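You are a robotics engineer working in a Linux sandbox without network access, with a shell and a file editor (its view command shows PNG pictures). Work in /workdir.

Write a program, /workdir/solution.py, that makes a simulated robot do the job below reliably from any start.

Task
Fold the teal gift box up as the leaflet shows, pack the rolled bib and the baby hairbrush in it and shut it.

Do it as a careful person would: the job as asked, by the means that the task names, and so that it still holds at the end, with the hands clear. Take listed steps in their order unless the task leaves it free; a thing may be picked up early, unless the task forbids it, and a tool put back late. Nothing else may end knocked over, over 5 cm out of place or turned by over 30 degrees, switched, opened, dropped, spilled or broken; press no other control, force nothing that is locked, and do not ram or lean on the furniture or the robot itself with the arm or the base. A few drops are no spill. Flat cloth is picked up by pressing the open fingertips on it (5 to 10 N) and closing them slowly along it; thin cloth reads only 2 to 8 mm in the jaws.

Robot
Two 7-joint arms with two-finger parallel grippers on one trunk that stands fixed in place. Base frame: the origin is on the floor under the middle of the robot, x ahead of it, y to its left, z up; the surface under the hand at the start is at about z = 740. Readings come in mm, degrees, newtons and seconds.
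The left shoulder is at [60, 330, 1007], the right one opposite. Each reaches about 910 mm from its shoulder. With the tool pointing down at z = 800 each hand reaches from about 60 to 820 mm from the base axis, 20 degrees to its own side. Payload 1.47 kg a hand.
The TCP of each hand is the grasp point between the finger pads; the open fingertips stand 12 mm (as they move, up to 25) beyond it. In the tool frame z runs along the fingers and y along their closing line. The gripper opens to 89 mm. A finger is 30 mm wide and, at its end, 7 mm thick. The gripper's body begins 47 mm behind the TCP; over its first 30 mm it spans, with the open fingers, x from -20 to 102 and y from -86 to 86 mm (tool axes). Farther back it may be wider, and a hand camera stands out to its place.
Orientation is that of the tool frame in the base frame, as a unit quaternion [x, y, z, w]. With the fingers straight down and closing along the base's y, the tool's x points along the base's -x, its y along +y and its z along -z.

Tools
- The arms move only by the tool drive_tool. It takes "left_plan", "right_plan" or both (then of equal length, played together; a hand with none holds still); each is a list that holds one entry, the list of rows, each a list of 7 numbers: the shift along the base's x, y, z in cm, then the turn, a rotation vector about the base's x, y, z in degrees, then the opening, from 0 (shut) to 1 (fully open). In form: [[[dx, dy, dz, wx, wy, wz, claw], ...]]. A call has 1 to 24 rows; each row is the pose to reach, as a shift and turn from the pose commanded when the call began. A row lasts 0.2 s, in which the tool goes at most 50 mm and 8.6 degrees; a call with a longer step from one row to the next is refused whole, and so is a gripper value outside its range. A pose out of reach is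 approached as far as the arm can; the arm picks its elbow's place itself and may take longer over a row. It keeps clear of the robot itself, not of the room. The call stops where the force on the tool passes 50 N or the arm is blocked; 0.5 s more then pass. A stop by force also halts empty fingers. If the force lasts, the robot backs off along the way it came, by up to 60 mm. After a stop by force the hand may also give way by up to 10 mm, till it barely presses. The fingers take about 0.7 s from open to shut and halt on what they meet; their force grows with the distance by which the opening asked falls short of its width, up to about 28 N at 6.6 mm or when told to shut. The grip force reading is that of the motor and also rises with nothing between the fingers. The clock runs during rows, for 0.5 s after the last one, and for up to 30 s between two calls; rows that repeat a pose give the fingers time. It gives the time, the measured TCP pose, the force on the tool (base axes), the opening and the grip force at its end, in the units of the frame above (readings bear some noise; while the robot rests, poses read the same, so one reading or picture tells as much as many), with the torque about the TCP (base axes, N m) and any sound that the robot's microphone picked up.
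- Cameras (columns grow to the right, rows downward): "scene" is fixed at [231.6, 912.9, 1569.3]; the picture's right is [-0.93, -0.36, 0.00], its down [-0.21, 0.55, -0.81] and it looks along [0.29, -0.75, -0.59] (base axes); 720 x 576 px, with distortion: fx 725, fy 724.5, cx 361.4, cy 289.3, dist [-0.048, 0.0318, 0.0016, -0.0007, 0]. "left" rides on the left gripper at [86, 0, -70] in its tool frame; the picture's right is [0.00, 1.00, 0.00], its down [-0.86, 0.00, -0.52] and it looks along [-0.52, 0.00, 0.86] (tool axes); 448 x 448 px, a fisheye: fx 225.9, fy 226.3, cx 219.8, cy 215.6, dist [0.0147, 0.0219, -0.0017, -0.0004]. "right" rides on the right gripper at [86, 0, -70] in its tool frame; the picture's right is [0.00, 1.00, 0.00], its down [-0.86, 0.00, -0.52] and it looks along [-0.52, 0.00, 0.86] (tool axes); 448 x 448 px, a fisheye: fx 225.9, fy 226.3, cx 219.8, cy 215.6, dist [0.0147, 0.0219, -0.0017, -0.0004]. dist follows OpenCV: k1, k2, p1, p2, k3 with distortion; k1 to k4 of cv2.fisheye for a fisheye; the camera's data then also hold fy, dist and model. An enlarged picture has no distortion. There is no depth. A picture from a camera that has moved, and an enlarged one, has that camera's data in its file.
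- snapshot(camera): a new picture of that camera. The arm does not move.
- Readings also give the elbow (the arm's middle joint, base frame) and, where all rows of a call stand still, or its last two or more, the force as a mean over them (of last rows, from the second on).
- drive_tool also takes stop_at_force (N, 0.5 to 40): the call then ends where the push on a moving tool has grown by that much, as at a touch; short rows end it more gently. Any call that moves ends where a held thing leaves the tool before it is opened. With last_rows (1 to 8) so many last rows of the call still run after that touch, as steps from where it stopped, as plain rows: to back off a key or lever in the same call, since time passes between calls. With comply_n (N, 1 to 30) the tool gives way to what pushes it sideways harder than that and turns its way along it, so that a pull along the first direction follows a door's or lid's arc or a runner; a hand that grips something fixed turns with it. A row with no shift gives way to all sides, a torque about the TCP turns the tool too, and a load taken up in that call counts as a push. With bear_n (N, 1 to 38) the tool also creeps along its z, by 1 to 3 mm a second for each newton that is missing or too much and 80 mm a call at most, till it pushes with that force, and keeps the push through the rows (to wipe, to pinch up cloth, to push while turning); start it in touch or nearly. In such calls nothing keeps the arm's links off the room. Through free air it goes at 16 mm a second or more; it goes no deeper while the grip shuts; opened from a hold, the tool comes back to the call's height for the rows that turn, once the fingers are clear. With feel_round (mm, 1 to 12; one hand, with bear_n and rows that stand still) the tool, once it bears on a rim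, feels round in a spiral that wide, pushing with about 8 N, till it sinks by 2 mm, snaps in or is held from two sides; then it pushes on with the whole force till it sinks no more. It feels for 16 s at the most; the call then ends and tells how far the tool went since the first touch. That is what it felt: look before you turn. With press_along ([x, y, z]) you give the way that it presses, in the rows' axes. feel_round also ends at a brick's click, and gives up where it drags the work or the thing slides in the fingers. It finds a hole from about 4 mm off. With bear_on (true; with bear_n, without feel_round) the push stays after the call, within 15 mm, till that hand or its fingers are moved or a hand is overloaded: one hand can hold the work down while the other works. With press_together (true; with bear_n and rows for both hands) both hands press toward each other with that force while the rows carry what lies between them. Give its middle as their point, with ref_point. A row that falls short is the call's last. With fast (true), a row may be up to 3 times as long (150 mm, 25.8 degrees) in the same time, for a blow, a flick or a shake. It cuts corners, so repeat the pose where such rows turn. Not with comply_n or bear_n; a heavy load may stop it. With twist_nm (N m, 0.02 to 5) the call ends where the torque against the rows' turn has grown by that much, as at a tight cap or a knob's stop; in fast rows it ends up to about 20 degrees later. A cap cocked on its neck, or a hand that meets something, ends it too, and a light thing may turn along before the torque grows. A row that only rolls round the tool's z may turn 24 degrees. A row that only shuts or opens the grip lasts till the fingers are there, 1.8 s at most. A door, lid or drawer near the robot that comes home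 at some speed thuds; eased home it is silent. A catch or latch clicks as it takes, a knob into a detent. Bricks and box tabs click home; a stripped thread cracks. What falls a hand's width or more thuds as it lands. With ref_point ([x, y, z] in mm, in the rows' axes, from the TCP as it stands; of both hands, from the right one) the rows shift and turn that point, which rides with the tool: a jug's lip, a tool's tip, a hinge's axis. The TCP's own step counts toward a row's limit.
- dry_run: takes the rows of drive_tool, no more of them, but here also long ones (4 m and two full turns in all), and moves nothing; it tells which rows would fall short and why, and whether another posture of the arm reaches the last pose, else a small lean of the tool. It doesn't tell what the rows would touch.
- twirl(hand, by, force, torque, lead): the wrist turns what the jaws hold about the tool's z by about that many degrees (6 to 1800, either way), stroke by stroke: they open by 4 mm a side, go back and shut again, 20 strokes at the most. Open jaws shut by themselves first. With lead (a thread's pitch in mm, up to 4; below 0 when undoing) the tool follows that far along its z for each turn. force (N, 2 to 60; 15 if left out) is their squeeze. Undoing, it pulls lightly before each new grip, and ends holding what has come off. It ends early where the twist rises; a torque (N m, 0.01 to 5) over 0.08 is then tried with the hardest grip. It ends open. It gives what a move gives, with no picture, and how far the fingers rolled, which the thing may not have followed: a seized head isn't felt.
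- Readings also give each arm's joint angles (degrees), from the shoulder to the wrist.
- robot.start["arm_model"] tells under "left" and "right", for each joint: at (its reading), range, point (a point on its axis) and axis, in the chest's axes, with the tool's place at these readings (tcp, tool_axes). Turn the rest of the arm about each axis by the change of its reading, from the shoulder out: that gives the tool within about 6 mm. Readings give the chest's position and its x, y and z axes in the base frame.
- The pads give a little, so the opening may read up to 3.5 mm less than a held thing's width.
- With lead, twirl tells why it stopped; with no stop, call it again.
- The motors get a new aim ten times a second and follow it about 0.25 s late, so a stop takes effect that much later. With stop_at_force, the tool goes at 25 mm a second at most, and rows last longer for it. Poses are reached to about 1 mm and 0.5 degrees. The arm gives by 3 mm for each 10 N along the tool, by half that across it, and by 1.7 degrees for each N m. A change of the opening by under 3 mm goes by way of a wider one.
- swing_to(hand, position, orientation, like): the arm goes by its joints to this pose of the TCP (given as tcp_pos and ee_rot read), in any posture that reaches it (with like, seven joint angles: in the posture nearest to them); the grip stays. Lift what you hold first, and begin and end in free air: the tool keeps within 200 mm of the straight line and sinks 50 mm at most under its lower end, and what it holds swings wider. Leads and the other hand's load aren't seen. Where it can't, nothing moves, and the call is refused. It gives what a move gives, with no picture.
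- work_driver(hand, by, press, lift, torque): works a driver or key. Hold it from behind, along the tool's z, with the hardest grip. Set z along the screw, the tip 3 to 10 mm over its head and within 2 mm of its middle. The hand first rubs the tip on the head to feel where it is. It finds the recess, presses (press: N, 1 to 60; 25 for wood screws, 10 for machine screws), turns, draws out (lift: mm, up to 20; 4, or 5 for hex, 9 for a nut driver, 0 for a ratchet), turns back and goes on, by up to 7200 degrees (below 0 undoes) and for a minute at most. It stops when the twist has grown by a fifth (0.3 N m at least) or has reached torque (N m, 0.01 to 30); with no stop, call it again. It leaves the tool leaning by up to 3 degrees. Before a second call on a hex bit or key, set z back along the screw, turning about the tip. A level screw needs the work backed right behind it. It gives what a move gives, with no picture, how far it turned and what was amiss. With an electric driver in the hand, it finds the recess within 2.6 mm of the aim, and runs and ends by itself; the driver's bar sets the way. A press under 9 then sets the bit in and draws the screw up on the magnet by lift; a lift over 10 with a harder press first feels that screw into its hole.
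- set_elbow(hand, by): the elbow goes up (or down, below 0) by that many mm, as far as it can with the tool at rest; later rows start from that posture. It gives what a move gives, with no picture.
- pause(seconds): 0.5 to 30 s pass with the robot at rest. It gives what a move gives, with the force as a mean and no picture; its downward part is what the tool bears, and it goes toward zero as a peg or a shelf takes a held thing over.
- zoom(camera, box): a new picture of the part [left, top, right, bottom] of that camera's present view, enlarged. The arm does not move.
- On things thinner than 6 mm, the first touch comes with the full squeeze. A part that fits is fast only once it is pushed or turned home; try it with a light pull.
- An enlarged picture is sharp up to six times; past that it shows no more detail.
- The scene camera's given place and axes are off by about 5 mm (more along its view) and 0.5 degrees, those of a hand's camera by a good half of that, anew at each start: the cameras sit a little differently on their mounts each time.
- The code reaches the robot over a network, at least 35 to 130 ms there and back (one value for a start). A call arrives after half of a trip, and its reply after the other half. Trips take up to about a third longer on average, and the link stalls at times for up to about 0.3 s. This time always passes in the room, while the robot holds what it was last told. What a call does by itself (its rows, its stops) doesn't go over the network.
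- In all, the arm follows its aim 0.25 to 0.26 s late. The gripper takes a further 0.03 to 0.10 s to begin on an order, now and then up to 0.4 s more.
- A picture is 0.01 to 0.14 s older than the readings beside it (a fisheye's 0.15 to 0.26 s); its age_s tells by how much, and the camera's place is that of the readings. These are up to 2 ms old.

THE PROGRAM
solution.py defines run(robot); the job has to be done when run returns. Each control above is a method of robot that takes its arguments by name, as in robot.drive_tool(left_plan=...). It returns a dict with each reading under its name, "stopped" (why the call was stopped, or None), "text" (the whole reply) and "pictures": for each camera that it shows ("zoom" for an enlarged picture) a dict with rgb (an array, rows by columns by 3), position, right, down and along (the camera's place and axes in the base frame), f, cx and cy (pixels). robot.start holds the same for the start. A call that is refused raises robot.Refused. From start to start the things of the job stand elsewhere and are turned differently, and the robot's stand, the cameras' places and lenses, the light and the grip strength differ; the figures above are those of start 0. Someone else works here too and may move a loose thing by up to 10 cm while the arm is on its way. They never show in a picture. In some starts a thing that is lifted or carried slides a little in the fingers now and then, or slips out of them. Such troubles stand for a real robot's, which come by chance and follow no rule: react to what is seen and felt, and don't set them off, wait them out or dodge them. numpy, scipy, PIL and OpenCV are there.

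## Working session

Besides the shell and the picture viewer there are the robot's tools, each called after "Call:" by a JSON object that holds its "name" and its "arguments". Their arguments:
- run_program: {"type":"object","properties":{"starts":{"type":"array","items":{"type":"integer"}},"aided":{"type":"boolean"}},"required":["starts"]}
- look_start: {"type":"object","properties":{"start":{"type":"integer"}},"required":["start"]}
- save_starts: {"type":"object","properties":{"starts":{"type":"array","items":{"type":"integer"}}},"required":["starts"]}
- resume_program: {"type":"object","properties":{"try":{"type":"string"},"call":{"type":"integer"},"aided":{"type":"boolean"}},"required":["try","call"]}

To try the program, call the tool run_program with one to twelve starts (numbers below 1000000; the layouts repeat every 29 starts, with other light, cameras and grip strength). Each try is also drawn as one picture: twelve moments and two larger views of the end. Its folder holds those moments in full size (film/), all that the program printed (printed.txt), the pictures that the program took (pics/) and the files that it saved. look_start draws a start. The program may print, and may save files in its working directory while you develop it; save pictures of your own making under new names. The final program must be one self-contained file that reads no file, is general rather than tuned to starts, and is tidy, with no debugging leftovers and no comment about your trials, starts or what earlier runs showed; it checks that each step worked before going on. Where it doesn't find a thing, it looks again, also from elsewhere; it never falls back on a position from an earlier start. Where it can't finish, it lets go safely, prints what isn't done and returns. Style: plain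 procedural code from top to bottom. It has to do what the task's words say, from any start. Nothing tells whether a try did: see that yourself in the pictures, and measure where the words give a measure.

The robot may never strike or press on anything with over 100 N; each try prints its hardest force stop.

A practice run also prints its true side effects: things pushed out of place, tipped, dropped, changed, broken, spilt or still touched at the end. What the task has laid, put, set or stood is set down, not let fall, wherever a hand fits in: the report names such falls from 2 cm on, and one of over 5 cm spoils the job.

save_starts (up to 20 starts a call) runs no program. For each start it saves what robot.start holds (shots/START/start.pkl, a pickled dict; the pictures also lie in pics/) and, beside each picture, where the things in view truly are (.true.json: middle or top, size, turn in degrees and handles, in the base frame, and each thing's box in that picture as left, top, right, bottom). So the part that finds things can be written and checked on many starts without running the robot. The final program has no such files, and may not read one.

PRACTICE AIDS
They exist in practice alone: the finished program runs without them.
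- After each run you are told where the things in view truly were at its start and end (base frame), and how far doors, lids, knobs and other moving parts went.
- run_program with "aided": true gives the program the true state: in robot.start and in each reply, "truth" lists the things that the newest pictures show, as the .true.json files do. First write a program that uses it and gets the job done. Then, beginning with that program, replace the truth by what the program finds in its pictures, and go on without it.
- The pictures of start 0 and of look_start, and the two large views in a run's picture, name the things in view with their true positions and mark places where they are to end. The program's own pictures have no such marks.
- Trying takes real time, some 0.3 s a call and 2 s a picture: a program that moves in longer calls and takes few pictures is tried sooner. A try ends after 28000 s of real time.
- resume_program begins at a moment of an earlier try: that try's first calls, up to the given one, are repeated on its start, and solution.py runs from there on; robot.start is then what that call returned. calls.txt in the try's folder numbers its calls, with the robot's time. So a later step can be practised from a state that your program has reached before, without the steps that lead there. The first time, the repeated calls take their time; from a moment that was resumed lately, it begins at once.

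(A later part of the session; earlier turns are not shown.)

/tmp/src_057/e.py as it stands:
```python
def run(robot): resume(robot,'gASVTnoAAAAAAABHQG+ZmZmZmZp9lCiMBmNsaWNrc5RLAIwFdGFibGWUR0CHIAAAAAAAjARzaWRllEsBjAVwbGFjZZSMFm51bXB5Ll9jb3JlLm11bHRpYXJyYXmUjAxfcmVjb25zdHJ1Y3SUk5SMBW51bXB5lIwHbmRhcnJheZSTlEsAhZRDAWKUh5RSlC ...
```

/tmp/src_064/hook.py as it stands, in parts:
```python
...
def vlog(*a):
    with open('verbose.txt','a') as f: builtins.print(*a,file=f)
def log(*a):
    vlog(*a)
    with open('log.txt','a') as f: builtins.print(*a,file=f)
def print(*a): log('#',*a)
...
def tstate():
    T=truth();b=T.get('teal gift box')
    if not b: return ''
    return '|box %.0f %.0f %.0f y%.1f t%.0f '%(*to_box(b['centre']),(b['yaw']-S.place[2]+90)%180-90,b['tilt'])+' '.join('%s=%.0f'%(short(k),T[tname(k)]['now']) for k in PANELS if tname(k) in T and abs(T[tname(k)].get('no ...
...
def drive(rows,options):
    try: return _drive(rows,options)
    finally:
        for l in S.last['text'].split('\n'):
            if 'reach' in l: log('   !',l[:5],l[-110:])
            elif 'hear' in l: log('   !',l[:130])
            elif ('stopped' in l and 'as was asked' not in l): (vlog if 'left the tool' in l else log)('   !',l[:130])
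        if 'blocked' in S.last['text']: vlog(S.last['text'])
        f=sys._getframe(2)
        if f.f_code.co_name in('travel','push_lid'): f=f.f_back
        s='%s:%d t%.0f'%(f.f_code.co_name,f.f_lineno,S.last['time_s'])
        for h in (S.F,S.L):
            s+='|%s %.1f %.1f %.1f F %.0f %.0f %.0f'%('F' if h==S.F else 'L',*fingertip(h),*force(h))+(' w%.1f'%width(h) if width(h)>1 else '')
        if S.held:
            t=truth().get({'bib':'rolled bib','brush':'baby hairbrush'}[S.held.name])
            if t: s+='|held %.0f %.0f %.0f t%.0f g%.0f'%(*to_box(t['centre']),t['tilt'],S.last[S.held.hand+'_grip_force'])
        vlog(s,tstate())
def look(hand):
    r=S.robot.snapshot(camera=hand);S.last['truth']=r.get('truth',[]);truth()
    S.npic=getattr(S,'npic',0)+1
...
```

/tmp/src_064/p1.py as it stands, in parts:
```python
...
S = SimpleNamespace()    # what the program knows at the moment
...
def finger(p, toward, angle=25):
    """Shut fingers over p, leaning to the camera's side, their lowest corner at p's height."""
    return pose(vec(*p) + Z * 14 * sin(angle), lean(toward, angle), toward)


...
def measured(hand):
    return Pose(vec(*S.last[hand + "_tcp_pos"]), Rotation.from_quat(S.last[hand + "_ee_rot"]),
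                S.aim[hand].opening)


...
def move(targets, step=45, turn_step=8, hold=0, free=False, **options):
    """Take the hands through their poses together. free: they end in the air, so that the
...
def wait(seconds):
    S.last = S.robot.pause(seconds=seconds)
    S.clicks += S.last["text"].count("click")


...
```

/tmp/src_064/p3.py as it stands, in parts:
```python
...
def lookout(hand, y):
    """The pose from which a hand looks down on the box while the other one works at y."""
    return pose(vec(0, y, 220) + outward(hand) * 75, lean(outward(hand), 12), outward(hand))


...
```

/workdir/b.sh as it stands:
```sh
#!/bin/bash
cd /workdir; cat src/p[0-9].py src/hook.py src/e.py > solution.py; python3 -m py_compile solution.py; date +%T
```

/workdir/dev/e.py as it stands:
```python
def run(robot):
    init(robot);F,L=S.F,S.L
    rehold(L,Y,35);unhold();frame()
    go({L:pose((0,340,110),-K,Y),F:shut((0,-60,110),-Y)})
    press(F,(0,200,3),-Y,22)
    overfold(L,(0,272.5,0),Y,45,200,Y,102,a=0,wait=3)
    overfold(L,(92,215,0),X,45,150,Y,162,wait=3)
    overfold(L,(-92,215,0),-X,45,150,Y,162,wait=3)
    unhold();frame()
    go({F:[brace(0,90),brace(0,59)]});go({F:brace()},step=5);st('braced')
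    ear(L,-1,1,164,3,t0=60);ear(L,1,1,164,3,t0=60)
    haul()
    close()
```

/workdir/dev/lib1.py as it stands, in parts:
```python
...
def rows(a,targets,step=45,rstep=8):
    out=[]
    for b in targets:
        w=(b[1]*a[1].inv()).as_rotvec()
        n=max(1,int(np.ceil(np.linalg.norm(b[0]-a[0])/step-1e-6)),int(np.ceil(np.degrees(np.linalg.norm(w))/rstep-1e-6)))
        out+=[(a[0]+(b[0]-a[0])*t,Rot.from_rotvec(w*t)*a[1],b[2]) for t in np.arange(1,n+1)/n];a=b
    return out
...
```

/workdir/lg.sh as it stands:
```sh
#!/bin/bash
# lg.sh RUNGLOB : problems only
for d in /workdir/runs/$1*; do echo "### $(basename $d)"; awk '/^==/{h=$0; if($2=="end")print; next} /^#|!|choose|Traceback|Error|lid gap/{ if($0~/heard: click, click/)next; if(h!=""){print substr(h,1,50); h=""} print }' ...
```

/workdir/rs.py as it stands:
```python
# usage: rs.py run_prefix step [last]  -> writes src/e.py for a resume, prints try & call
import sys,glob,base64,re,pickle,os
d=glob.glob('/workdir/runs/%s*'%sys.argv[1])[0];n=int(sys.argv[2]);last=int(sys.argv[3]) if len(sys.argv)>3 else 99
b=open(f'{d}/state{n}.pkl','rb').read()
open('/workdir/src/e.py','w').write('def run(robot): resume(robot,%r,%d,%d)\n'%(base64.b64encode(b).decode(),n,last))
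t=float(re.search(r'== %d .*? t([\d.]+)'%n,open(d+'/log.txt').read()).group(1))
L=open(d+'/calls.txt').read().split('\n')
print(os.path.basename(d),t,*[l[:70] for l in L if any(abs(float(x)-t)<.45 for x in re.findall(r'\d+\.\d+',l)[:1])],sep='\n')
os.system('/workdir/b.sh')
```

```bash
cd /workdir; ./lg.sh 064 | grep -v -E 'choose|lid gap 140 30|^== (1|18) |^# The box is' | cut -c1-150
```

```text
### 064_start10
  lid gap 0 89 91 |box 1 -0 1 y0.2 t0 fw=90 wt=89 iw=90 bw=88 lid=92 f=87 ns=89 nfe=90 nbe=91 nw=91 fs=89 ffe=90 fbe=92 fw=93
== end t655 |box 1 -0 1 y0.2 t0 fw=90 wt=89 iw=90 bw=88 lid=92 f=87 ns=89 nfe=90 nbe=91 nw=91 fs=89 ffe=90 fbe=92 fw=93
### 064_start13
  lid gap 0 89 91 |box 1 1 1 y-0.4 t0 fw=90 wt=89 iw=90 bw=88 lid=92 f=87 ns=89 nfe=90 nbe=92 nw=90 fs=89 ffe=90 fbe=92 fw=97
== end t646 |box 1 1 1 y-0.4 t0 fw=90 wt=89 iw=90 bw=88 lid=92 f=87 ns=89 nfe=90 nbe=92 nw=90 fs=89 ffe=90 fbe=92 fw=97
### 064_start14
  lid gap 0 89 91 |box 1 -0 1 y-0.1 t0 fw=90 wt=88 iw=92 bw=88 lid=92 f=88 ns=89 nfe=90 nbe=93 nw=91 fs=89 ffe=90 fbe=93 fw=94
== end t640 |box 1 -0 1 y-0.1 t0 fw=90 wt=88 iw=92 bw=88 lid=92 f=88 ns=89 nfe=90 nbe=93 nw=91 fs=89 ffe=90 fbe=93 fw=94
### 064_start17
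== 3 fold the near side up t87.7 |box 2 1 1 y-0.1 
   ! stopped in row 3 (right hand): the force on the tool passed its limit at 50 N (the readings are from after the stop); the commande
# Could not fold the near side up: a hand was stopped in row 3 (right hand): the force on the tool passed its limit at 50 N (the readings are from aft
  lid gap 0 89 91 |box 2 0 1 y-0.6 t0 fw=90 wt=89 iw=90 bw=88 lid=92 f=88 ns=89 nfe=90 nbe=92 nw=91 fs=89 ffe=90 fbe=92 fw=93
== end t672 |box 2 0 1 y-0.6 t0 fw=90 wt=89 iw=90 bw=88 lid=92 f=88 ns=89 nfe=90 nbe=92 nw=91 fs=89 ffe=90 fbe=92 fw=93
### 064_start21
  lid gap 0 89 91 |box -1 -1 1 y-0.8 t0 fw=90 wt=89 iw=91 bw=88 lid=92 f=88 ns=89 nfe=90 nbe=91 nw=90 fs=89 ffe=90 fbe=91 fw=94
== end t644 |box -1 -1 1 y-0.8 t0 fw=90 wt=89 iw=91 bw=88 lid=92 f=88 ns=89 nfe=90 nbe=91 nw=90 fs=89 ffe=90 fbe=91 fw=94
### 064_start24
  lid gap 0 89 91 |box 2 -1 1 y0.4 t0 fw=90 wt=89 iw=91 bw=88 lid=92 f=87 ns=89 nfe=90 nbe=92 nw=90 fs=89 ffe=90 fbe=92 fw=90
== end t645 |box 2 -1 1 y0.4 t0 fw=90 wt=89 iw=91 bw=88 lid=92 f=87 ns=89 nfe=90 nbe=92 nw=90 fs=89 ffe=90 fbe=92 fw=90
### 064_start27
== 3 fold the near side up t124.0 |box 1 3 1 y0.8 
# Could not fold the near side up: the near side stays at only 20 degrees
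  lid gap 0 89 91 |box 1 0 1 y0.0 t0 fw=90 wt=89 iw=90 bw=88 lid=92 f=87 ns=89 nfe=90 nbe=90 nw=90 fs=89 ffe=90 fbe=90 fw=95
== end t735 |box 1 0 1 y0.0 t0 fw=90 wt=89 iw=90 bw=88 lid=92 f=87 ns=89 nfe=90 nbe=90 nw=90 fs=89 ffe=90 fbe=90 fw=95
### 064_start9
  lid gap 0 89 91 |box 0 -1 1 y0.2 t0 fw=90 wt=90 iw=90 bw=88 lid=92 f=87 ns=89 nfe=90 nbe=90 nw=91 fs=89 ffe=90 fbe=90 fw=92
== end t660 |box 0 -1 1 y0.2 t0 fw=90 wt=90 iw=90 bw=88 lid=92 f=87 ns=89 nfe=90 nbe=90 nw=91 fs=89 ffe=90 fbe=90 fw=92
```

```bash
cd /workdir; cp -r src /tmp/src_064
for s in 17 27; do echo "## $s"; sed -n '/== 3 /,/== 4 /p' runs/064_start$s/verbose.txt | grep -v '^# Could' | sed -E 's/ t0 / /' | cut -c1-130 | head -16; done; grep choose runs/064_start17/log.txt runs/064_start27/log.txt | cut -c1-110
```

```text
## 17
== 3 fold the near side up t87.7 |box 2 1 1 y-0.1 fs=83
lift_edge:1026 t91|F -166.6 -7.6 6.6 F -0 -0 0|L 0.5 7.9 9.2 F 1 -2 24 |box 2 1 1 y-0.1 fs=83
   ! stopped in row 3 (right hand): the force on the tool passed its limit at 50 N (the readings are from after the stop); the com
lift_edge:1028 t92|F -162.9 -5.4 5.1 F 0 0 1|L 0.3 8.0 9.6 F -0 1 2 |box 2 1 1 y-0.1 fs=83
back_off:1439 t95|F -162.7 -5.4 5.2 F 0 -1 -0|L 2.6 97.6 227.2 F -1 -1 -1 |box 2 1 1 y-0.1 fs=83
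back_off:1439 t98|F -162.2 -15.7 228.1 F -1 0 -0|L 2.9 97.4 227.3 F -1 0 -0 |box 2 1 1 y-0.1 fs=83
pin:998 t100|F 3.6 -68.3 219.9 F 0 -0 0|L 3.0 97.6 227.7 F -0 -1 1 |box 2 1 1 y-0.1 fs=83
pin:998 t102|F 3.9 -68.4 220.3 F -0 0 -0|L 1.1 5.5 116.6 F 0 0 0 |box 2 1 1 y-0.1 fs=83
inspect:978 t103|F -0.9 -68.5 219.1 F -0 0 -1|L 1.2 6.0 116.7 F -0 0 0 |box 2 1 1 y-0.1 fs=83
  see(pin) t103 [ 572.8 -171.1    2.2] n562 mis 0/4039 err -0.2 -1.1 y0.2 fs=83/83
pin:1002 t105|F -2.2 -68.8 219.2 F -1 -0 0|L 0.8 6.4 11.6 F 0 0 0 |box 0 1 1 y-0.2 fs=83
pin:1004 t107|F -2.6 -68.7 219.4 F 1 0 -0|L -0.5 5.3 8.8 F 1 -2 22 |box 0 1 1 y-0.2 fs=83
inspect:978 t108|F -1.2 -69.9 220.2 F -1 0 -0|L -0.5 5.3 8.8 F 1 -2 22 |box 0 1 1 y-0.2 fs=83
  see(pin) t108 [ 572.7 -170.7    2.2] n498 mis 0/3479 err -0.3 -0.7 y0.2 fs=84/83
lift_edge:1026 t111|F -167.5 -5.7 8.8 F 0 -1 1|L -0.4 4.9 8.8 F -0 -1 22 |box 0 1 1 y-0.2 fs=83
lift_edge:1028 t112|F -155.7 -5.4 5.1 F -5 -0 10|L -0.4 4.9 8.8 F 1 -1 22 |box 0 1 1 y-0.2 fs=83
## 27
== 3 fold the near side up t124.0 |box 1 3 1 y0.8 fs=82
lift_edge:1026 t127|F -163.2 -7.6 12.1 F -0 1 0|L 0.5 8.3 8.8 F -1 -2 25 |box 1 3 1 y0.8 fs=82
lift_edge:1028 t128|F -155.8 -5.8 5.2 F -3 0 5|L 0.5 8.3 8.8 F -1 -1 24 |box 1 3 1 y0.8 fs=82
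lift_edge:1030 t130|F -154.3 -6.1 5.1 F -8 -1 4|L 0.5 8.3 8.7 F 3 1 26 |box 1 3 1 y0.8 fs=82
lift_edge:1032 t132|F -154.0 -6.0 4.9 F -13 0 2|L 0.5 8.2 8.7 F 7 -1 26 |box 1 3 1 y0.8 fs=82
lift_edge:1044 t135|F -146.0 -6.1 30.1 F -11 1 1|L 0.5 8.2 8.7 F 9 -1 25 |box 1 3 1 y0.8 ns=29 fs=82
lift_edge:1044 t137|F -137.1 -6.1 41.6 F -11 0 6|L 0.6 8.2 8.7 F 7 -1 26 |box 1 3 1 y0.8 ns=45 fs=82
lift_edge:1048 t139|F -170.0 -6.0 7.7 F -1 1 0|L 0.6 8.3 8.8 F 0 -2 23 |box 1 3 1 y0.8 ns=19 fs=82
fold_panel:1074 t142|F -136.2 -5.4 40.6 F -0 0 -0|L 0.9 8.7 8.7 F 1 0 22 |box 2 3 1 y0.8 ns=19 fs=82
fold_panel:1075 t145|F -67.4 -6.1 28.6 F 0 -0 0|L 0.9 8.7 8.7 F 1 0 22 |box 1 3 1 y0.8 ns=19 fs=82
fold_panel:1078 t154|F -134.7 -5.6 106.5 F 0 -0 -0|L 0.9 8.7 8.7 F 1 -0 22 |box 1 3 1 y0.8 ns=19 fs=82
inspect:978 t156|F -0.6 -69.5 218.7 F -0 1 1|L 0.9 8.7 8.7 F 1 -1 22 |box 1 3 1 y0.8 ns=19 fs=82
  see(fold_panel) t156 [558.7  49.7  -9.4] n554 mis 3/3493 err -0.0 -1.3 y-0.4 fs=81/82 ns=20/19
back_off:1423 t158|F -1.8 -70.9 218.4 F -0 0 -1|L 1.1 6.4 9.2 F -1 -0 3 |box 1 2 1 y0.4 ns=19 fs=82
back_off:1439 t160|F 13.4 -159.8 228.8 F 1 0 0|L 1.1 6.4 9.2 F -0 -1 3 |box 1 2 1 y0.4 ns=19 fs=82
back_off:1439 t163|F 13.5 -159.8 228.7 F 0 1 -0|L -13.4 96.8 226.4 F 0 0 -0 |box 1 2 1 y0.4 ns=19 fs=82
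runs/064_start17/log.txt:  choose [ 556. -180.    0.] [] edge 380.0 -0.005 1368
runs/064_start17/log.txt:  choose [ 573.3 -169.2    2.4] [] edge 380.0 -0.005 1368
runs/064_start27/log.txt:  choose [556.  50.  -8.] ['bib'] edge 379.0 0.0 690
runs/064_start27/log.txt:  choose [556.  50.  -8.] [] edge 379.0 0.0 690
runs/064_start27/log.txt:  choose [556.  50.  -8.] [] edge 379.0 0.0 690
runs/064_start27/log.txt:  choose [558.5  50.8  -9.4] [] edge 379.0 0.0 690
```

```bash
cd /workdir && python3 - <<'E'
p='src/hook.py';s=open(p).read()
s=s.replace("""        vlog(s,tstate())
""","""        vlog(s,tstate())
        with open('joints.txt','a') as jf: builtins.print(s.split('|')[0],'n',max(map(len,rows.values())),*['%s %s el %s aim-meas %s'%(h[0],np.round(S.last[h+'_joint angles']).astype(int),np.round(S.last[h+'_elbow']).astype(int),S.aim[h].at-measured(h).at) for h in rows],file=jf)
""")
open(p,'w').write(s)
E
python3 rs.py 064_start17 2 4
```

```text
03:29:42
064_start17
46.1
23 46.1 s drive_tool
24 46.2 s snapshot
25 46.3 s snapshot
```

Call:
{"name": "resume_program", "arguments": {"try": "064_start17", "call": 25, "aided": true}}

```text
start 17: the program ran to its end; ended at 118 s after 33 calls; force stops 0; side effects: gift box is still touched; picture: runs/065_start17/film.png
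truly, at the start (base frame, mm): teal gift box middle [610.0, -130.0, 741.0], turned 7.0 degrees; rolled bib middle [550.0, 252.0, 753.0], turned 127.0 degrees; teal gift box inside top [610.0, -128.0, 743.0], turned 7.0 degrees; baby hairbrush middle [623.0, -511.0, 752.0], turned 94.0 degrees; teal gift box left lid wing middle [475.0, 60.0, 741.0], turned to 0.0 degrees (shut 90.0, open 0.0); teal gift box lid middle [587.0, 70.0, 741.0], turned to 0.0 degrees (shut 90.0, open 0.0); teal gift box lid flap middle [576.0, 163.0, 741.0], turned to 0.0 degrees (shut 90.0, open 0.0); teal gift box back wall middle [598.0, -28.0, 741.0], turned to -0.0 degrees (shut 90.0, open 0.0); teal gift box left back ear middle [476.0, -42.0, 741.0], turned to 0.0 degrees (shut 90.0, open 0.0); thumb nut middle [475.0, -672.0, 748.0], turned 90.0 degrees; thumb nut middle [475.0, -610.0, 748.0], turned 90.0 degrees; thumb nut middle [475.0, -734.0, 748.0], turned 90.0 degrees; teal gift box right lid wing middle [698.0, 86.0, 741.0], turned to 0.0 degrees (shut 90.0, open 0.0); thumb nut middle [475.0, -796.0, 748.0], turned 90.0 degrees; teal gift box right back ear middle [720.0, -14.0, 741.0], turned to 0.0 degrees (shut 90.0, open 0.0); teal gift box left side middle [487.0, -144.0, 741.0], turned to 0.0 degrees (shut 90.0, open 0.0)
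truly, at the end (base frame, mm): teal gift box middle [574.0, -169.0, 741.0], turned 2.0 degrees; rolled bib middle [550.0, 252.0, 753.0], turned 127.0 degrees; teal gift box inside top [574.0, -168.0, 743.0], turned 2.0 degrees; baby hairbrush middle [623.0, -511.0, 752.0], turned 94.0 degrees; teal gift box back wall middle [570.0, -66.0, 741.0], turned to 0.1 degrees (shut 90.0, open 0.0); teal gift box left side middle [475.0, -174.0, 768.0], turned to 83.8 degrees (shut 90.0, open 0.0); teal gift box right side middle [674.0, -165.0, 768.0], turned to 82.7 degrees (shut 90.0, open 0.0); teal gift box front wall middle [578.0, -273.0, 742.0], turned to 0.0 degrees (shut 90.0, open 0.0); teal gift box left back ear middle [468.0, -71.0, 768.0], turned to -4.7 degrees (shut 90.0, open 0.0); teal gift box right back ear middle [670.0, -63.0, 768.0], turned to -0.4 degrees (shut 90.0, open 0.0); teal gift box wall top middle [579.0, -303.0, 742.0], turned to -0.0 degrees (shut 90.0, open 0.0); teal gift box left front ear middle [476.0, -276.0, 768.0], turned to -4.8 degrees (shut 90.0, open 0.0); teal gift box right front ear middle [678.0, -268.0, 768.0], turned to -0.4 degrees (shut 90.0, open 0.0); teal gift box inner wall middle [581.0, -332.0, 742.0], turned to -0.0 degrees (shut 90.0, open 0.0); teal gift box lid middle [566.0, 32.0, 742.0], turned to -0.1 degrees (shut 90.0, open 0.0); teal gift box left lid wing middle [453.0, 30.0, 742.0], turned to 0.1 degrees (shut 90.0, open 0.0)
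truly, parts that move: teal gift box left lid wing turns from 90 (shut) to 0 (open) degrees: 0 at the start, 0 to 0.1 on the way, 0.1 at the end; teal gift box lid turns from 90 (shut) to 0 (open) degrees: 0 at the start, -0.1 to 0 on the way, -0.1 at the end; teal gift box lid flap turns from 90 (shut) to 0 (open) degrees: 0 at the start, 0 to 0 on the way, -0 at the end; teal gift box back wall turns from 90 (shut) to 0 (open) degrees: -0 at the start, -0 to 0.1 on the way, 0.1 at the end; teal gift box left back ear turns from 90 (shut) to 0 (open) degrees: 0 at the start, -17.1 to 0.1 on the way, -4.7 at the end; teal gift box right lid wing turns from 90 (shut) to 0 (open) degrees: 0 at the start, 0 to 0.1 on the way, 0.1 at the end; teal gift box right back ear turns from 90 (shut) to 0 (open) degrees: 0 at the start, -12.2 to 0.1 on the way, -0.4 at the end; teal gift box left side turns from 90 (shut) to 0 (open) degrees: 0 at the start, 0 to 142.4 on the way, 83.8 at the end
```

```bash
cd /workdir && ./lg.sh 065 | cut -c1-100; cut -c1-190 runs/065_start17/joints.txt | sed -E 's/ +/ /g' | head -34
```

```text
### 065_start17
== end |box -0 1 1 y-0.3 t0 ns=84 nfe=-5 nbe=-5 fs=83
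pin:998 t48 n 8 r [ 15 9 -11 104 15 68 86] el [ 155 -315 1289] aim-meas [ 1.9 -0.4 -1.7] l [ 38 41 2 80 25 46 116] el [ 244 186 1196] aim-meas [-1.7 3.9 -1.4]
inspect:978 t50 n 4 r [ 14 10 -11 104 15 68 86] el [ 157 -315 1288] aim-meas [-0. 1.1 1.3]
pin:1002 t52 n 5 l [ 37 49 4 83 28 35 110] el [ 264 173 1156] aim-meas [ 0.7 -2.6 -1.2]
pin:1004 t54 n 8 l [ 37 49 4 84 29 31 108] el [ 262 174 1159] aim-meas [ -5.8 4.9 -23.1]
inspect:978 t55 n 4 r [ 14 9 -11 104 15 67 85] el [ 155 -315 1288] aim-meas [1. 0.2 0.3]
lift_edge:1026 t58 n 9 r [ 9 59 -4 62 27 61 81] el [ 335 -287 1112] aim-meas [ 0.7 -0.6 1.2]
lift_edge:1028 t59 n 5 r [10 57 -4 66 27 58 80] el [ 330 -288 1124] aim-meas [-2.2 0.7 -2.7] l [ 37 49 4 85 29 31 108] el [ 263 172 1160] aim-meas [ -6. 5. -23.2]
lift_edge:1030 t61 n 6 r [10 56 -4 68 28 57 79] el [ 329 -288 1129] aim-meas [-5.1 1.5 -5.6] l [ 36 49 5 84 29 32 108] el [ 260 173 1154] aim-meas [ -0.8 6.9 -21.2]
lift_edge:1032 t62 n 5 r [10 55 -4 70 28 56 78] el [ 327 -288 1129] aim-meas [-8. 2. -8.] l [ 36 50 5 83 29 33 108] el [ 264 176 1156] aim-meas [ 2.8 8.2 -19.8]
lift_edge:1044 t66 n 13 r [10 51 -4 73 28 56 79] el [ 315 -287 1151] aim-meas [-7.1 2.4 -7.6] l [ 36 50 5 84 29 33 108] el [ 264 176 1156] aim-meas [ 2.8 7.9 -19.9]
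lift_edge:1044 t68 n 8 r [10 47 -4 77 28 56 78] el [ 305 -290 1170] aim-meas [ -7.3 2. -10.9] l [ 36 49 5 84 29 32 108] el [ 265 174 1158] aim-meas [ 1.6 7.4 -20.4]
lift_edge:1048 t70 n 6 r [ 9 60 -4 59 27 62 81] el [ 336 -290 1109] aim-meas [ 1.6 1.2 -1.9] l [ 37 49 5 85 30 31 108] el [ 264 174 1160] aim-meas [ -5.1 4.5 -23.3]
fold_panel:1074 t72 n 9 r [10 49 -4 75 28 57 80] el [ 311 -288 1160] aim-meas [-1.9 0.4 1.2]
fold_panel:1075 t75 n 12 r [12 36 -3 98 31 47 75] el [ 273 -288 1214] aim-meas [-4.6 -0.9 -5.4]
fold_panel:1078 t84 n 6 r [10 43 -5 74 26 64 82] el [ 295 -291 1184] aim-meas [-0.4 2.2 0.3]
inspect:978 t86 n 8 r [ 14 10 -10 103 15 68 86] el [ 158 -315 1288] aim-meas [-1. -4.6 -1.1]
lift_edge:1026 t89 n 9 r [ 21 6 -4 150 47 27 62] el [ 138 -304 1291] aim-meas [1.7 1.9 2.3]
lift_edge:1028 t91 n 5 r [ 20 8 -4 147 47 29 61] el [ 148 -301 1289] aim-meas [-0.1 -0.5 -0.6] l [ 37 49 5 85 30 31 108] el [ 264 174 1160] aim-meas [ -4.7 4.5 -23.4]
lift_edge:1030 t92 n 6 r [ 20 8 -5 146 46 30 62] el [ 152 -302 1289] aim-meas [ 3.8 -0.3 1.5] l [ 37 49 4 85 30 30 108] el [ 259 173 1162] aim-meas [-10.1 2.8 -25.4]
lift_edge:1032 t94 n 5 r [ 20 8 -5 146 45 30 63] el [ 153 -303 1287] aim-meas [ 7.5 -0.6 3. ] l [ 37 49 4 86 30 30 108] el [ 260 173 1161] aim-meas [-13.5 1.5 -26.9]
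lift_edge:1044 t97 n 13 r [ 20 5 -6 146 40 33 68] el [ 135 -307 1296] aim-meas [ 5.5 -0.3 4. ] l [ 37 48 4 86 30 29 108] el [ 259 174 1161] aim-meas [-13.3 1.8 -26.7]
lift_edge:1044 t99 n 8 r [ 20 4 -6 144 38 35 69] el [ 128 -309 1298] aim-meas [ 3.2 -0.6 0.4] l [ 37 49 4 86 30 30 108] el [ 261 176 1161] aim-meas [-12. 2.2 -26.2]
lift_edge:1048 t101 n 6 r [ 21 5 -4 151 48 27 61] el [ 130 -304 1296] aim-meas [-0.2 -0.4 -0.1] l [ 37 49 4 85 29 31 108] el [ 262 173 1159] aim-meas [ -5.1 4.8 -23.4]
fold_panel:1074 t104 n 9 r [ 20 5 -6 144 38 34 69] el [ 135 -308 1296] aim-meas [2.3 0.2 0.3]
fold_panel:1075 t106 n 12 r [ 18 16 -7 130 37 37 69] el [ 186 -296 1274] aim-meas [-1.4 -0.3 -3.5]
fold_panel:1078 t116 n 6 r [ 19 -5 -7 142 29 43 79] el [ 86 -325 1304] aim-meas [-0.9 -0.1 1.4]
inspect:978 t118 n 8 r [ 14 10 -10 103 15 68 86] el [ 158 -312 1290] aim-meas [-3.2 -0.5 -0.1]
```

```bash
cd /workdir && python3 rs.py 064_start17 2 2 >/dev/null && sed -i 's/^def run(robot): resume/def run0(robot): resume/' src/e.py && cat >> src/e.py <<'E'
def run(robot):
    run0(robot)
    h=S.F
    for hold in (0,0,2):
      for path in ([finger((160,-6,90),-Y,20),finger((160,-6,20),-Y,20)],[lookout(h,6)],[finger((-165,-6,90),-Y,20),finger((-165,-6,20),-Y,20)],[lookout(h,6)]):
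        move({h:path},hold=hold)
        r=[measured(h).at-S.aim[h].at]
        for w in (.5,.5,1):
            wait(w);r.append(measured(h).at-S.aim[h].at)
        log(hold,*r)
E
./b.sh
```

```text
03:32:40
```

Call:
{"name": "resume_program", "arguments": {"try": "064_start17", "call": 25, "aided": true}}

```text
start 17: the program ran to its end; ended at 117 s after 48 calls; force stops 0; side effects: none; picture: runs/066_start17/film.png
truly, at the start (base frame, mm): teal gift box middle [610.0, -130.0, 741.0], turned 7.0 degrees; rolled bib middle [550.0, 252.0, 753.0], turned 127.0 degrees; teal gift box inside top [610.0, -128.0, 743.0], turned 7.0 degrees; baby hairbrush middle [623.0, -511.0, 752.0], turned 94.0 degrees; teal gift box left lid wing middle [475.0, 60.0, 741.0], turned to 0.0 degrees (shut 90.0, open 0.0); teal gift box lid middle [587.0, 70.0, 741.0], turned to 0.0 degrees (shut 90.0, open 0.0); teal gift box lid flap middle [576.0, 163.0, 741.0], turned to 0.0 degrees (shut 90.0, open 0.0); teal gift box back wall middle [598.0, -28.0, 741.0], turned to -0.0 degrees (shut 90.0, open 0.0); teal gift box left back ear middle [476.0, -42.0, 741.0], turned to 0.0 degrees (shut 90.0, open 0.0); thumb nut middle [475.0, -672.0, 748.0], turned 90.0 degrees; thumb nut middle [475.0, -610.0, 748.0], turned 90.0 degrees; thumb nut middle [475.0, -734.0, 748.0], turned 90.0 degrees; teal gift box right lid wing middle [698.0, 86.0, 741.0], turned to 0.0 degrees (shut 90.0, open 0.0); thumb nut middle [475.0, -796.0, 748.0], turned 90.0 degrees; teal gift box right back ear middle [720.0, -14.0, 741.0], turned to 0.0 degrees (shut 90.0, open 0.0); teal gift box left side middle [487.0, -144.0, 741.0], turned to 0.0 degrees (shut 90.0, open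 0.0)
truly, at the end (base frame, mm): teal gift box middle [574.0, -170.0, 741.0], turned 2.0 degrees; rolled bib middle [550.0, 252.0, 753.0], turned 127.0 degrees; teal gift box inside top [574.0, -168.0, 743.0], turned 2.0 degrees; baby hairbrush middle [623.0, -511.0, 752.0], turned 94.0 degrees; teal gift box front wall middle [578.0, -273.0, 742.0], turned to 0.0 degrees (shut 90.0, open 0.0); teal gift box wall top middle [580.0, -303.0, 742.0], turned to -0.0 degrees (shut 90.0, open 0.0); teal gift box inner wall middle [581.0, -332.0, 742.0], turned to -0.0 degrees (shut 90.0, open 0.0); teal gift box left front ear middle [455.0, -277.0, 742.0], turned to 0.0 degrees (shut 90.0, open 0.0); teal gift box lid middle [565.0, 31.0, 741.0], turned to -0.0 degrees (shut 90.0, open 0.0); teal gift box right front ear middle [701.0, -267.0, 742.0], turned to 0.1 degrees (shut 90.0, open 0.0); teal gift box left side middle [451.0, -175.0, 742.0], turned to 0.0 degrees (shut 90.0, open 0.0); teal gift box right side middle [697.0, -164.0, 742.0], turned to 0.0 degrees (shut 90.0, open 0.0); teal gift box back wall middle [569.0, -67.0, 741.0], turned to 0.0 degrees (shut 90.0, open 0.0); teal gift box lid flap middle [561.0, 125.0, 741.0], turned to -0.0 degrees (shut 90.0, open 0.0); teal gift box left lid wing middle [453.0, 30.0, 742.0], turned to 0.1 degrees (shut 90.0, open 0.0); teal gift box right lid wing middle [677.0, 39.0, 742.0], turned to 0.1 degrees (shut 90.0, open 0.0)
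truly, parts that move: teal gift box left lid wing turns from 90 (shut) to 0 (open) degrees: 0 at the start, 0 to 0.1 on the way, 0.1 at the end; teal gift box lid turns from 90 (shut) to 0 (open) degrees: 0 at the start, 0 to 0 on the way, -0 at the end; teal gift box lid flap turns from 90 (shut) to 0 (open) degrees: 0 at the start, 0 to 0 on the way, -0 at the end; teal gift box back wall turns from 90 (shut) to 0 (open) degrees: -0 at the start, -0 to -0 on the way, 0 at the end; teal gift box left back ear turns from 90 (shut) to 0 (open) degrees: 0 at the start, 0 to 0.1 on the way, 0.1 at the end; teal gift box right lid wing turns from 90 (shut) to 0 (open) degrees: 0 at the start, 0 to 0.1 on the way, 0.1 at the end; teal gift box right back ear turns from 90 (shut) to 0 (open) degrees: 0 at the start, 0 to 0 on the way, 0 at the end; teal gift box left side turns from 90 (shut) to 0 (open) degrees: 0 at the start, 0 to 0 on the way, 0 at the end
```

```bash
cd /workdir && cat runs/066_start17/log.txt | sed -E 's/ +/ /g'
```

```text
== end |box 1 -1 1 y-0.4 t0 
0 [-3. -2.4 -0.3] [-3.4 -2.5 -0.7] [-3.4 -2.5 -0.8] [-3.4 -2.5 -0.8]
0 [-2.6 -0.2 1.3] [-2.8 -0.3 1. ] [-2.8 -0.3 1. ] [-2.8 -0.3 1. ]
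0 [-3.6 -1.5 -0.2] [-3.4 -1.9 0.1] [-3.4 -1.9 -0. ] [-3.4 -1.9 0.1]
0 [-1. -2.9 0.8] [-1.1 -2.8 1.1] [-1.1 -2.8 1.1] [-1.1 -2.8 1.1]
0 [-4.2 -1. -0.6] [-4.3 -1.1 -0.6] [-4.3 -1.1 -0.6] [-4.3 -1.1 -0.6]
0 [-4.3 -2.3 -2. ] [-4.3 -2.5 -2.7] [-4.3 -2.5 -2.6] [-4.3 -2.5 -2.7]
0 [-3.8 -1.2 -1.2] [-3.5 -0.7 -1.3] [-3.5 -0.7 -1.4] [-3.5 -0.7 -1.4]
0 [-4.5 -1. -1.6] [-4.6 -0.2 -1.4] [-4.6 -0.2 -1.4] [-4.6 -0.2 -1.4]
2 [-3.6 -0.8 -2.6] [-3.5 -0.8 -2.4] [-3.5 -0.8 -2.4] [-3.5 -0.8 -2.4]
2 [-1.3 -0.2 1. ] [-1.2 -0.2 0.8] [-1.2 -0.2 0.8] [-1.2 -0.2 0.8]
2 [-3.8 0.5 -2.1] [-3.7 0.5 -2.1] [-3.7 0.5 -2.1] [-3.7 0.5 -2.1]
2 [-6.2 0.8 0.3] [-6.3 0.9 0.2] [-6.3 0.9 0.2] [-6.3 0.9 0.2]
```

```bash
cd /workdir && python3 rs.py 064_start17 2 2 >/dev/null && sed -i 's/^def run(robot): resume/def run0(robot): resume/' src/e.py && cat >> src/e.py <<'E'
def run(robot):
    run0(robot)
    h=S.F
    for rep in range(4):
      for sx in (1,-1):
        r=[]
        move({h:[lookout(h,6)]})
        for path in ([finger((160*sx,-6,90),-Y,20),finger((160*sx,-6,20),-Y,20)],[finger((153*sx,-6,17),-Y,20)],[finger((150*sx,-6,15),-Y,20)],[finger((140*sx,-6,40),-Y,20)]):
            move({h:path})
            r.append(measured(h).at-S.aim[h].at)
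        log(sx,*r)
E
./b.sh
```

```text
03:33:45
```

Call:
{"name": "resume_program", "arguments": {"try": "064_start17", "call": 25, "aided": true}}

```text
start 17: the program ran to its end; ended at 99 s after 40 calls; force stops 0; side effects: none; picture: runs/067_start17/film.png
truly, at the start (base frame, mm): teal gift box middle [610.0, -130.0, 741.0], turned 7.0 degrees; rolled bib middle [550.0, 252.0, 753.0], turned 127.0 degrees; teal gift box inside top [610.0, -128.0, 743.0], turned 7.0 degrees; baby hairbrush middle [623.0, -511.0, 752.0], turned 94.0 degrees; teal gift box left lid wing middle [475.0, 60.0, 741.0], turned to 0.0 degrees (shut 90.0, open 0.0); teal gift box lid middle [587.0, 70.0, 741.0], turned to 0.0 degrees (shut 90.0, open 0.0); teal gift box lid flap middle [576.0, 163.0, 741.0], turned to 0.0 degrees (shut 90.0, open 0.0); teal gift box back wall middle [598.0, -28.0, 741.0], turned to -0.0 degrees (shut 90.0, open 0.0); teal gift box left back ear middle [476.0, -42.0, 741.0], turned to 0.0 degrees (shut 90.0, open 0.0); thumb nut middle [475.0, -672.0, 748.0], turned 90.0 degrees; thumb nut middle [475.0, -610.0, 748.0], turned 90.0 degrees; thumb nut middle [475.0, -734.0, 748.0], turned 90.0 degrees; teal gift box right lid wing middle [698.0, 86.0, 741.0], turned to 0.0 degrees (shut 90.0, open 0.0); thumb nut middle [475.0, -796.0, 748.0], turned 90.0 degrees; teal gift box right back ear middle [720.0, -14.0, 741.0], turned to 0.0 degrees (shut 90.0, open 0.0); teal gift box left side middle [487.0, -144.0, 741.0], turned to 0.0 degrees (shut 90.0, open 0.0)
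truly, at the end (base frame, mm): teal gift box middle [574.0, -170.0, 741.0], turned 2.0 degrees; rolled bib middle [550.0, 252.0, 753.0], turned 127.0 degrees; teal gift box inside top [574.0, -168.0, 743.0], turned 2.0 degrees; teal gift box left side middle [451.0, -175.0, 742.0], turned to 0.0 degrees (shut 90.0, open 0.0); teal gift box left front ear middle [455.0, -277.0, 742.0], turned to 0.0 degrees (shut 90.0, open 0.0); teal gift box left back ear middle [447.0, -73.0, 742.0], turned to 0.1 degrees (shut 90.0, open 0.0); teal gift box front wall middle [578.0, -273.0, 742.0], turned to 0.0 degrees (shut 90.0, open 0.0); teal gift box back wall middle [569.0, -67.0, 741.0], turned to 0.0 degrees (shut 90.0, open 0.0); teal gift box wall top middle [580.0, -303.0, 742.0], turned to -0.0 degrees (shut 90.0, open 0.0); teal gift box inner wall middle [581.0, -332.0, 742.0], turned to -0.0 degrees (shut 90.0, open 0.0); teal gift box left lid wing middle [453.0, 30.0, 742.0], turned to 0.1 degrees (shut 90.0, open 0.0); teal gift box lid middle [565.0, 31.0, 741.0], turned to -0.0 degrees (shut 90.0, open 0.0); teal gift box right side middle [697.0, -164.0, 742.0], turned to 0.0 degrees (shut 90.0, open 0.0); teal gift box lid flap middle [561.0, 125.0, 741.0], turned to -0.0 degrees (shut 90.0, open 0.0); teal gift box right front ear middle [701.0, -267.0, 742.0], turned to 0.1 degrees (shut 90.0, open 0.0); teal gift box right lid wing middle [677.0, 39.0, 742.0], turned to 0.1 degrees (shut 90.0, open 0.0)
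truly, parts that move: teal gift box left lid wing turns from 90 (shut) to 0 (open) degrees: 0 at the start, 0 to 0.1 on the way, 0.1 at the end; teal gift box lid turns from 90 (shut) to 0 (open) degrees: 0 at the start, 0 to 0 on the way, -0 at the end; teal gift box lid flap turns from 90 (shut) to 0 (open) degrees: 0 at the start, 0 to 0 on the way, -0 at the end; teal gift box back wall turns from 90 (shut) to 0 (open) degrees: -0 at the start, -0 to -0 on the way, 0 at the end; teal gift box left back ear turns from 90 (shut) to 0 (open) degrees: 0 at the start, 0 to 0.1 on the way, 0.1 at the end; teal gift box right lid wing turns from 90 (shut) to 0 (open) degrees: 0 at the start, 0 to 0.1 on the way, 0.1 at the end; teal gift box right back ear turns from 90 (shut) to 0 (open) degrees: 0 at the start, 0 to 0 on the way, 0 at the end; teal gift box left side turns from 90 (shut) to 0 (open) degrees: 0 at the start, 0 to 0 on the way, 0 at the end
```

```bash
cd /workdir && cat runs/067_start17/log.txt | sed -E 's/ +/ /g'
```

```text
== end |box 1 -1 1 y-0.4 t0 
1 [-2.7 -1.5 0.2] [-3.9 -1.4 -0. ] [-3.3 -1.4 0.6] [-4.6 -2.3 -0.1]
-1 [-3.5 -1.2 -1.3] [-4.2 -0.9 -2. ] [-4.3 -1.5 -0.8] [-4.4 0.4 -1.2]
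1 [-5.3 -1.2 -0.8] [-4.4 -1.5 -0.9] [-4.4 -1. -0.4] [-3.7 -0.9 0.3]
-1 [-5.7 -2.1 -1.2] [-5.6 -1.7 -1.1] [-5.4 -1.8 -2.2] [-4.8 -1.7 -0.7]
1 [-2.9 -1.5 -1.4] [-3.7 -1.5 -0.7] [-3. -1.6 0.6] [-5.3 -3.7 -3.1]
-1 [-4. -0.8 -1.3] [-3.7 -1.6 -2.6] [-3.7 -1.9 -2.5] [-5. -1. -2.6]
1 [-3.3 -0.3 -3. ] [-4.1 -1.5 -2.7] [-3.1 -0.7 -1.4] [-3.7 -2. -1.6]
-1 [-6.1 -2. -1. ] [-5.1 -1.7 -1.1] [-5.3 -2.1 -1. ] [-6.7 -0.6 -1.1]
```

```bash
cd /workdir && echo > src/e.py; ./b.sh; python3 - <<'E'
import glob,re,numpy as np
for d in sorted(glob.glob('runs/06[014]_*')+glob.glob('runs/05[347]_*')):
    last={};step=''
    for l in open(d+'/log.txt'):
        if l.startswith('=='): step=l[3:22]
        m=re.match(r'  find (\w+) \[(.*?)\] ([\d.]+) err \[(.*?)\]',l)
        if m:
            p=np.array(m[2].split(),float)[:2]-np.array(m[4].split(),float)
            if m[1] in last and np.linalg.norm(p-last[m[1]])>6 and np.linalg.norm(p-last[m[1]])<140: print(d,step,m[1],last[m[1]].round(),p.round(),m[3])
            last[m[1]]=p
        m=re.match(r'  see\((\w+)\) t(\d+) .* err ([-\d.]+) ([-\d.]+)',l)
        if m and np.hypot(float(m[3]),float(m[4]))>4: print(d,step,l[:110].strip())
E
```

```text
03:34:39
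runs/054_start3 14 pack the bib t42 bib [492. 309.] [577. 321.] 1.00
runs/054_start4 1 bring the blank a bib [565. 309.] [566. 403.] 1.00
runs/054_start4 1 bring the blank a see(arrange) t63 [559.6 -11.2  -2.9] n460 mis 112/3911 47/4111 err -4.4 -0.4 y2.1
runs/054_start8 1 bring the blank a see(arrange) t38 [553.6 -41.    1.4] n312 mis 102/3713 340/4010 err -31.5 -4.2 y-7.6
runs/057_start4 1 bring the blank a bib [565. 309.] [568. 407.] 0.28
runs/057_start4 1 bring the blank a see(arrange) t61 [559.5  -9.6  -1.8] n332 mis 195/3894 83/4028 err -8.4 -0.9 y4.2
runs/057_start5 15 pack the hairbru brush [ 832. -454.] [ 715. -399.] 0.88
runs/057_start5 16 shut the lid t79 see(pin) t868 [572.9 -60.4   1.9] n134 mis 1096/3911 err 0.2 99.6 y-0.1 bw=89/41 fw=93/92 f=57/58 lid=21/44
runs/057_start5 16 shut the lid t79 see(pin) t868 [ 577.4 -133.2    0.8] n164 mis 335/2766 err 1.8 26.8 y-1.2 bw=80/41 fw=93/92 f=56/58 lid=25/4
runs/057_start8 1 bring the blank a see(arrange) t39 [554.6 -40.2   1.4] n306 mis 124/3713 344/4028 err -31.5 -2.5 y-7.6
runs/060_start4 1 bring the blank a bib [565. 309.] [566. 404.] 1.00
runs/060_start4 1 bring the blank a see(arrange) t66 [560.5 -11.9  -2. ] n412 mis 147/3920 66/4093 err -5.5 -1.1 y3.0
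runs/060_start5 1 bring the blank a brush [ 832. -454.] [ 714. -415.] 0.78
runs/060_start8 1 bring the blank a see(arrange) t38 [554.  -41.7   1.8] n324 mis 99/3692 330/3992 err -30.2 -4.7 y-8.2
runs/061_start15 1 bring the blank a bib [500. 287.] [505. 311.] 1.00
runs/061_start2 15 pack the hairbru brush [ 472. -466.] [ 482. -536.] 0.62
runs/061_start6 1 bring the blank a see(arrange) t35 [588.8 -60.4   6. ] n744 mis 15/3796 66/4092 err -5.2 0.2 y-1.0
runs/061_start7 1 bring the blank a see(arrange) t35 [505.8 -60.5  -0.7] n250 mis 320/3777 561/3855 err 33.0 -14.1 y19.3
runs/061_start7 1 bring the blank a see(arrange) t48 [505.  -60.3   0.1] n256 mis 316/3777 564/3875 err 32.0 -14.3 y18.1
runs/064_start10 15 pack the bib t48 bib [618. 305.] [569. 290.] 0.95
runs/064_start14 13 fold the back wa see(haul_lid) t420 [ 557.6 -178.     1. ] n428 mis 0/2136 err 2.7 4.0 y0.0 bw=19/19 fw=94/94 f=50/60 nw=91/9
runs/064_start17 13 fold the back wa see(haul_lid) t449 [ 570.2 -171.8    1.6] n438 mis 0/2048 err -1.9 -3.7 y-0.4 bw=18/19 fw=93/93 f=55/57 nw=9
runs/064_start21 13 fold the back wa see(haul_lid) t427 [574.8 -97.1  -2.9] n464 mis 0/2106 err 1.5 5.0 y0.1 bw=19/19 fw=94/94 f=63/58 nw=92/90
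runs/064_start27 1 bring the blank a bib [492. 385.] [484. 440.] 1.00
runs/064_start27 12 fold the lid's n see(fold_panel) t458 [556.1  58.7  -9.6] n154 mis 3/1285 err -1.8 5.4 y-0.6 fw=92/96 f=54/57 nw=80/92
```

```bash
cd /workdir; ls; wc -l src/*.py; cat src/e.py | head -c 300; cat b.sh; cat lg.sh; ls runs | tail -5; ls tries 2>/dev/null | tail
```

```text
__pycache__
b.sh
cu.sh
dev
lg.sh
pics
rs.py
runs
shots
solution.py
src
start0
tk.sh
tmp
vb.sh
    1 src/e.py
   86 src/hook.py
  270 src/p1.py
  399 src/p2.py
  338 src/p3.py
  481 src/p4.py
 1575 total

#!/bin/bash
cd /workdir; cat src/p[0-9].py src/hook.py src/e.py > solution.py; python3 -m py_compile solution.py; date +%T
#!/bin/bash
# lg.sh RUNGLOB : problems only
for d in /workdir/runs/$1*; do echo "### $(basename $d)"; awk '/^==/{h=$0; if($2=="end")print; next} /^#|!|choose|Traceback|Error|lid gap/{ if($0~/heard: click, click/)next; if(h!=""){print substr(h,1,50); h=""} print }' $d/log.txt | sed -E 's/; the commanded pose is now the measured one//; s/the commanded pose is now the me.*//' | cut -c1-170; done
064_start27
064_start9
065_start17
066_start17
067_start17
```

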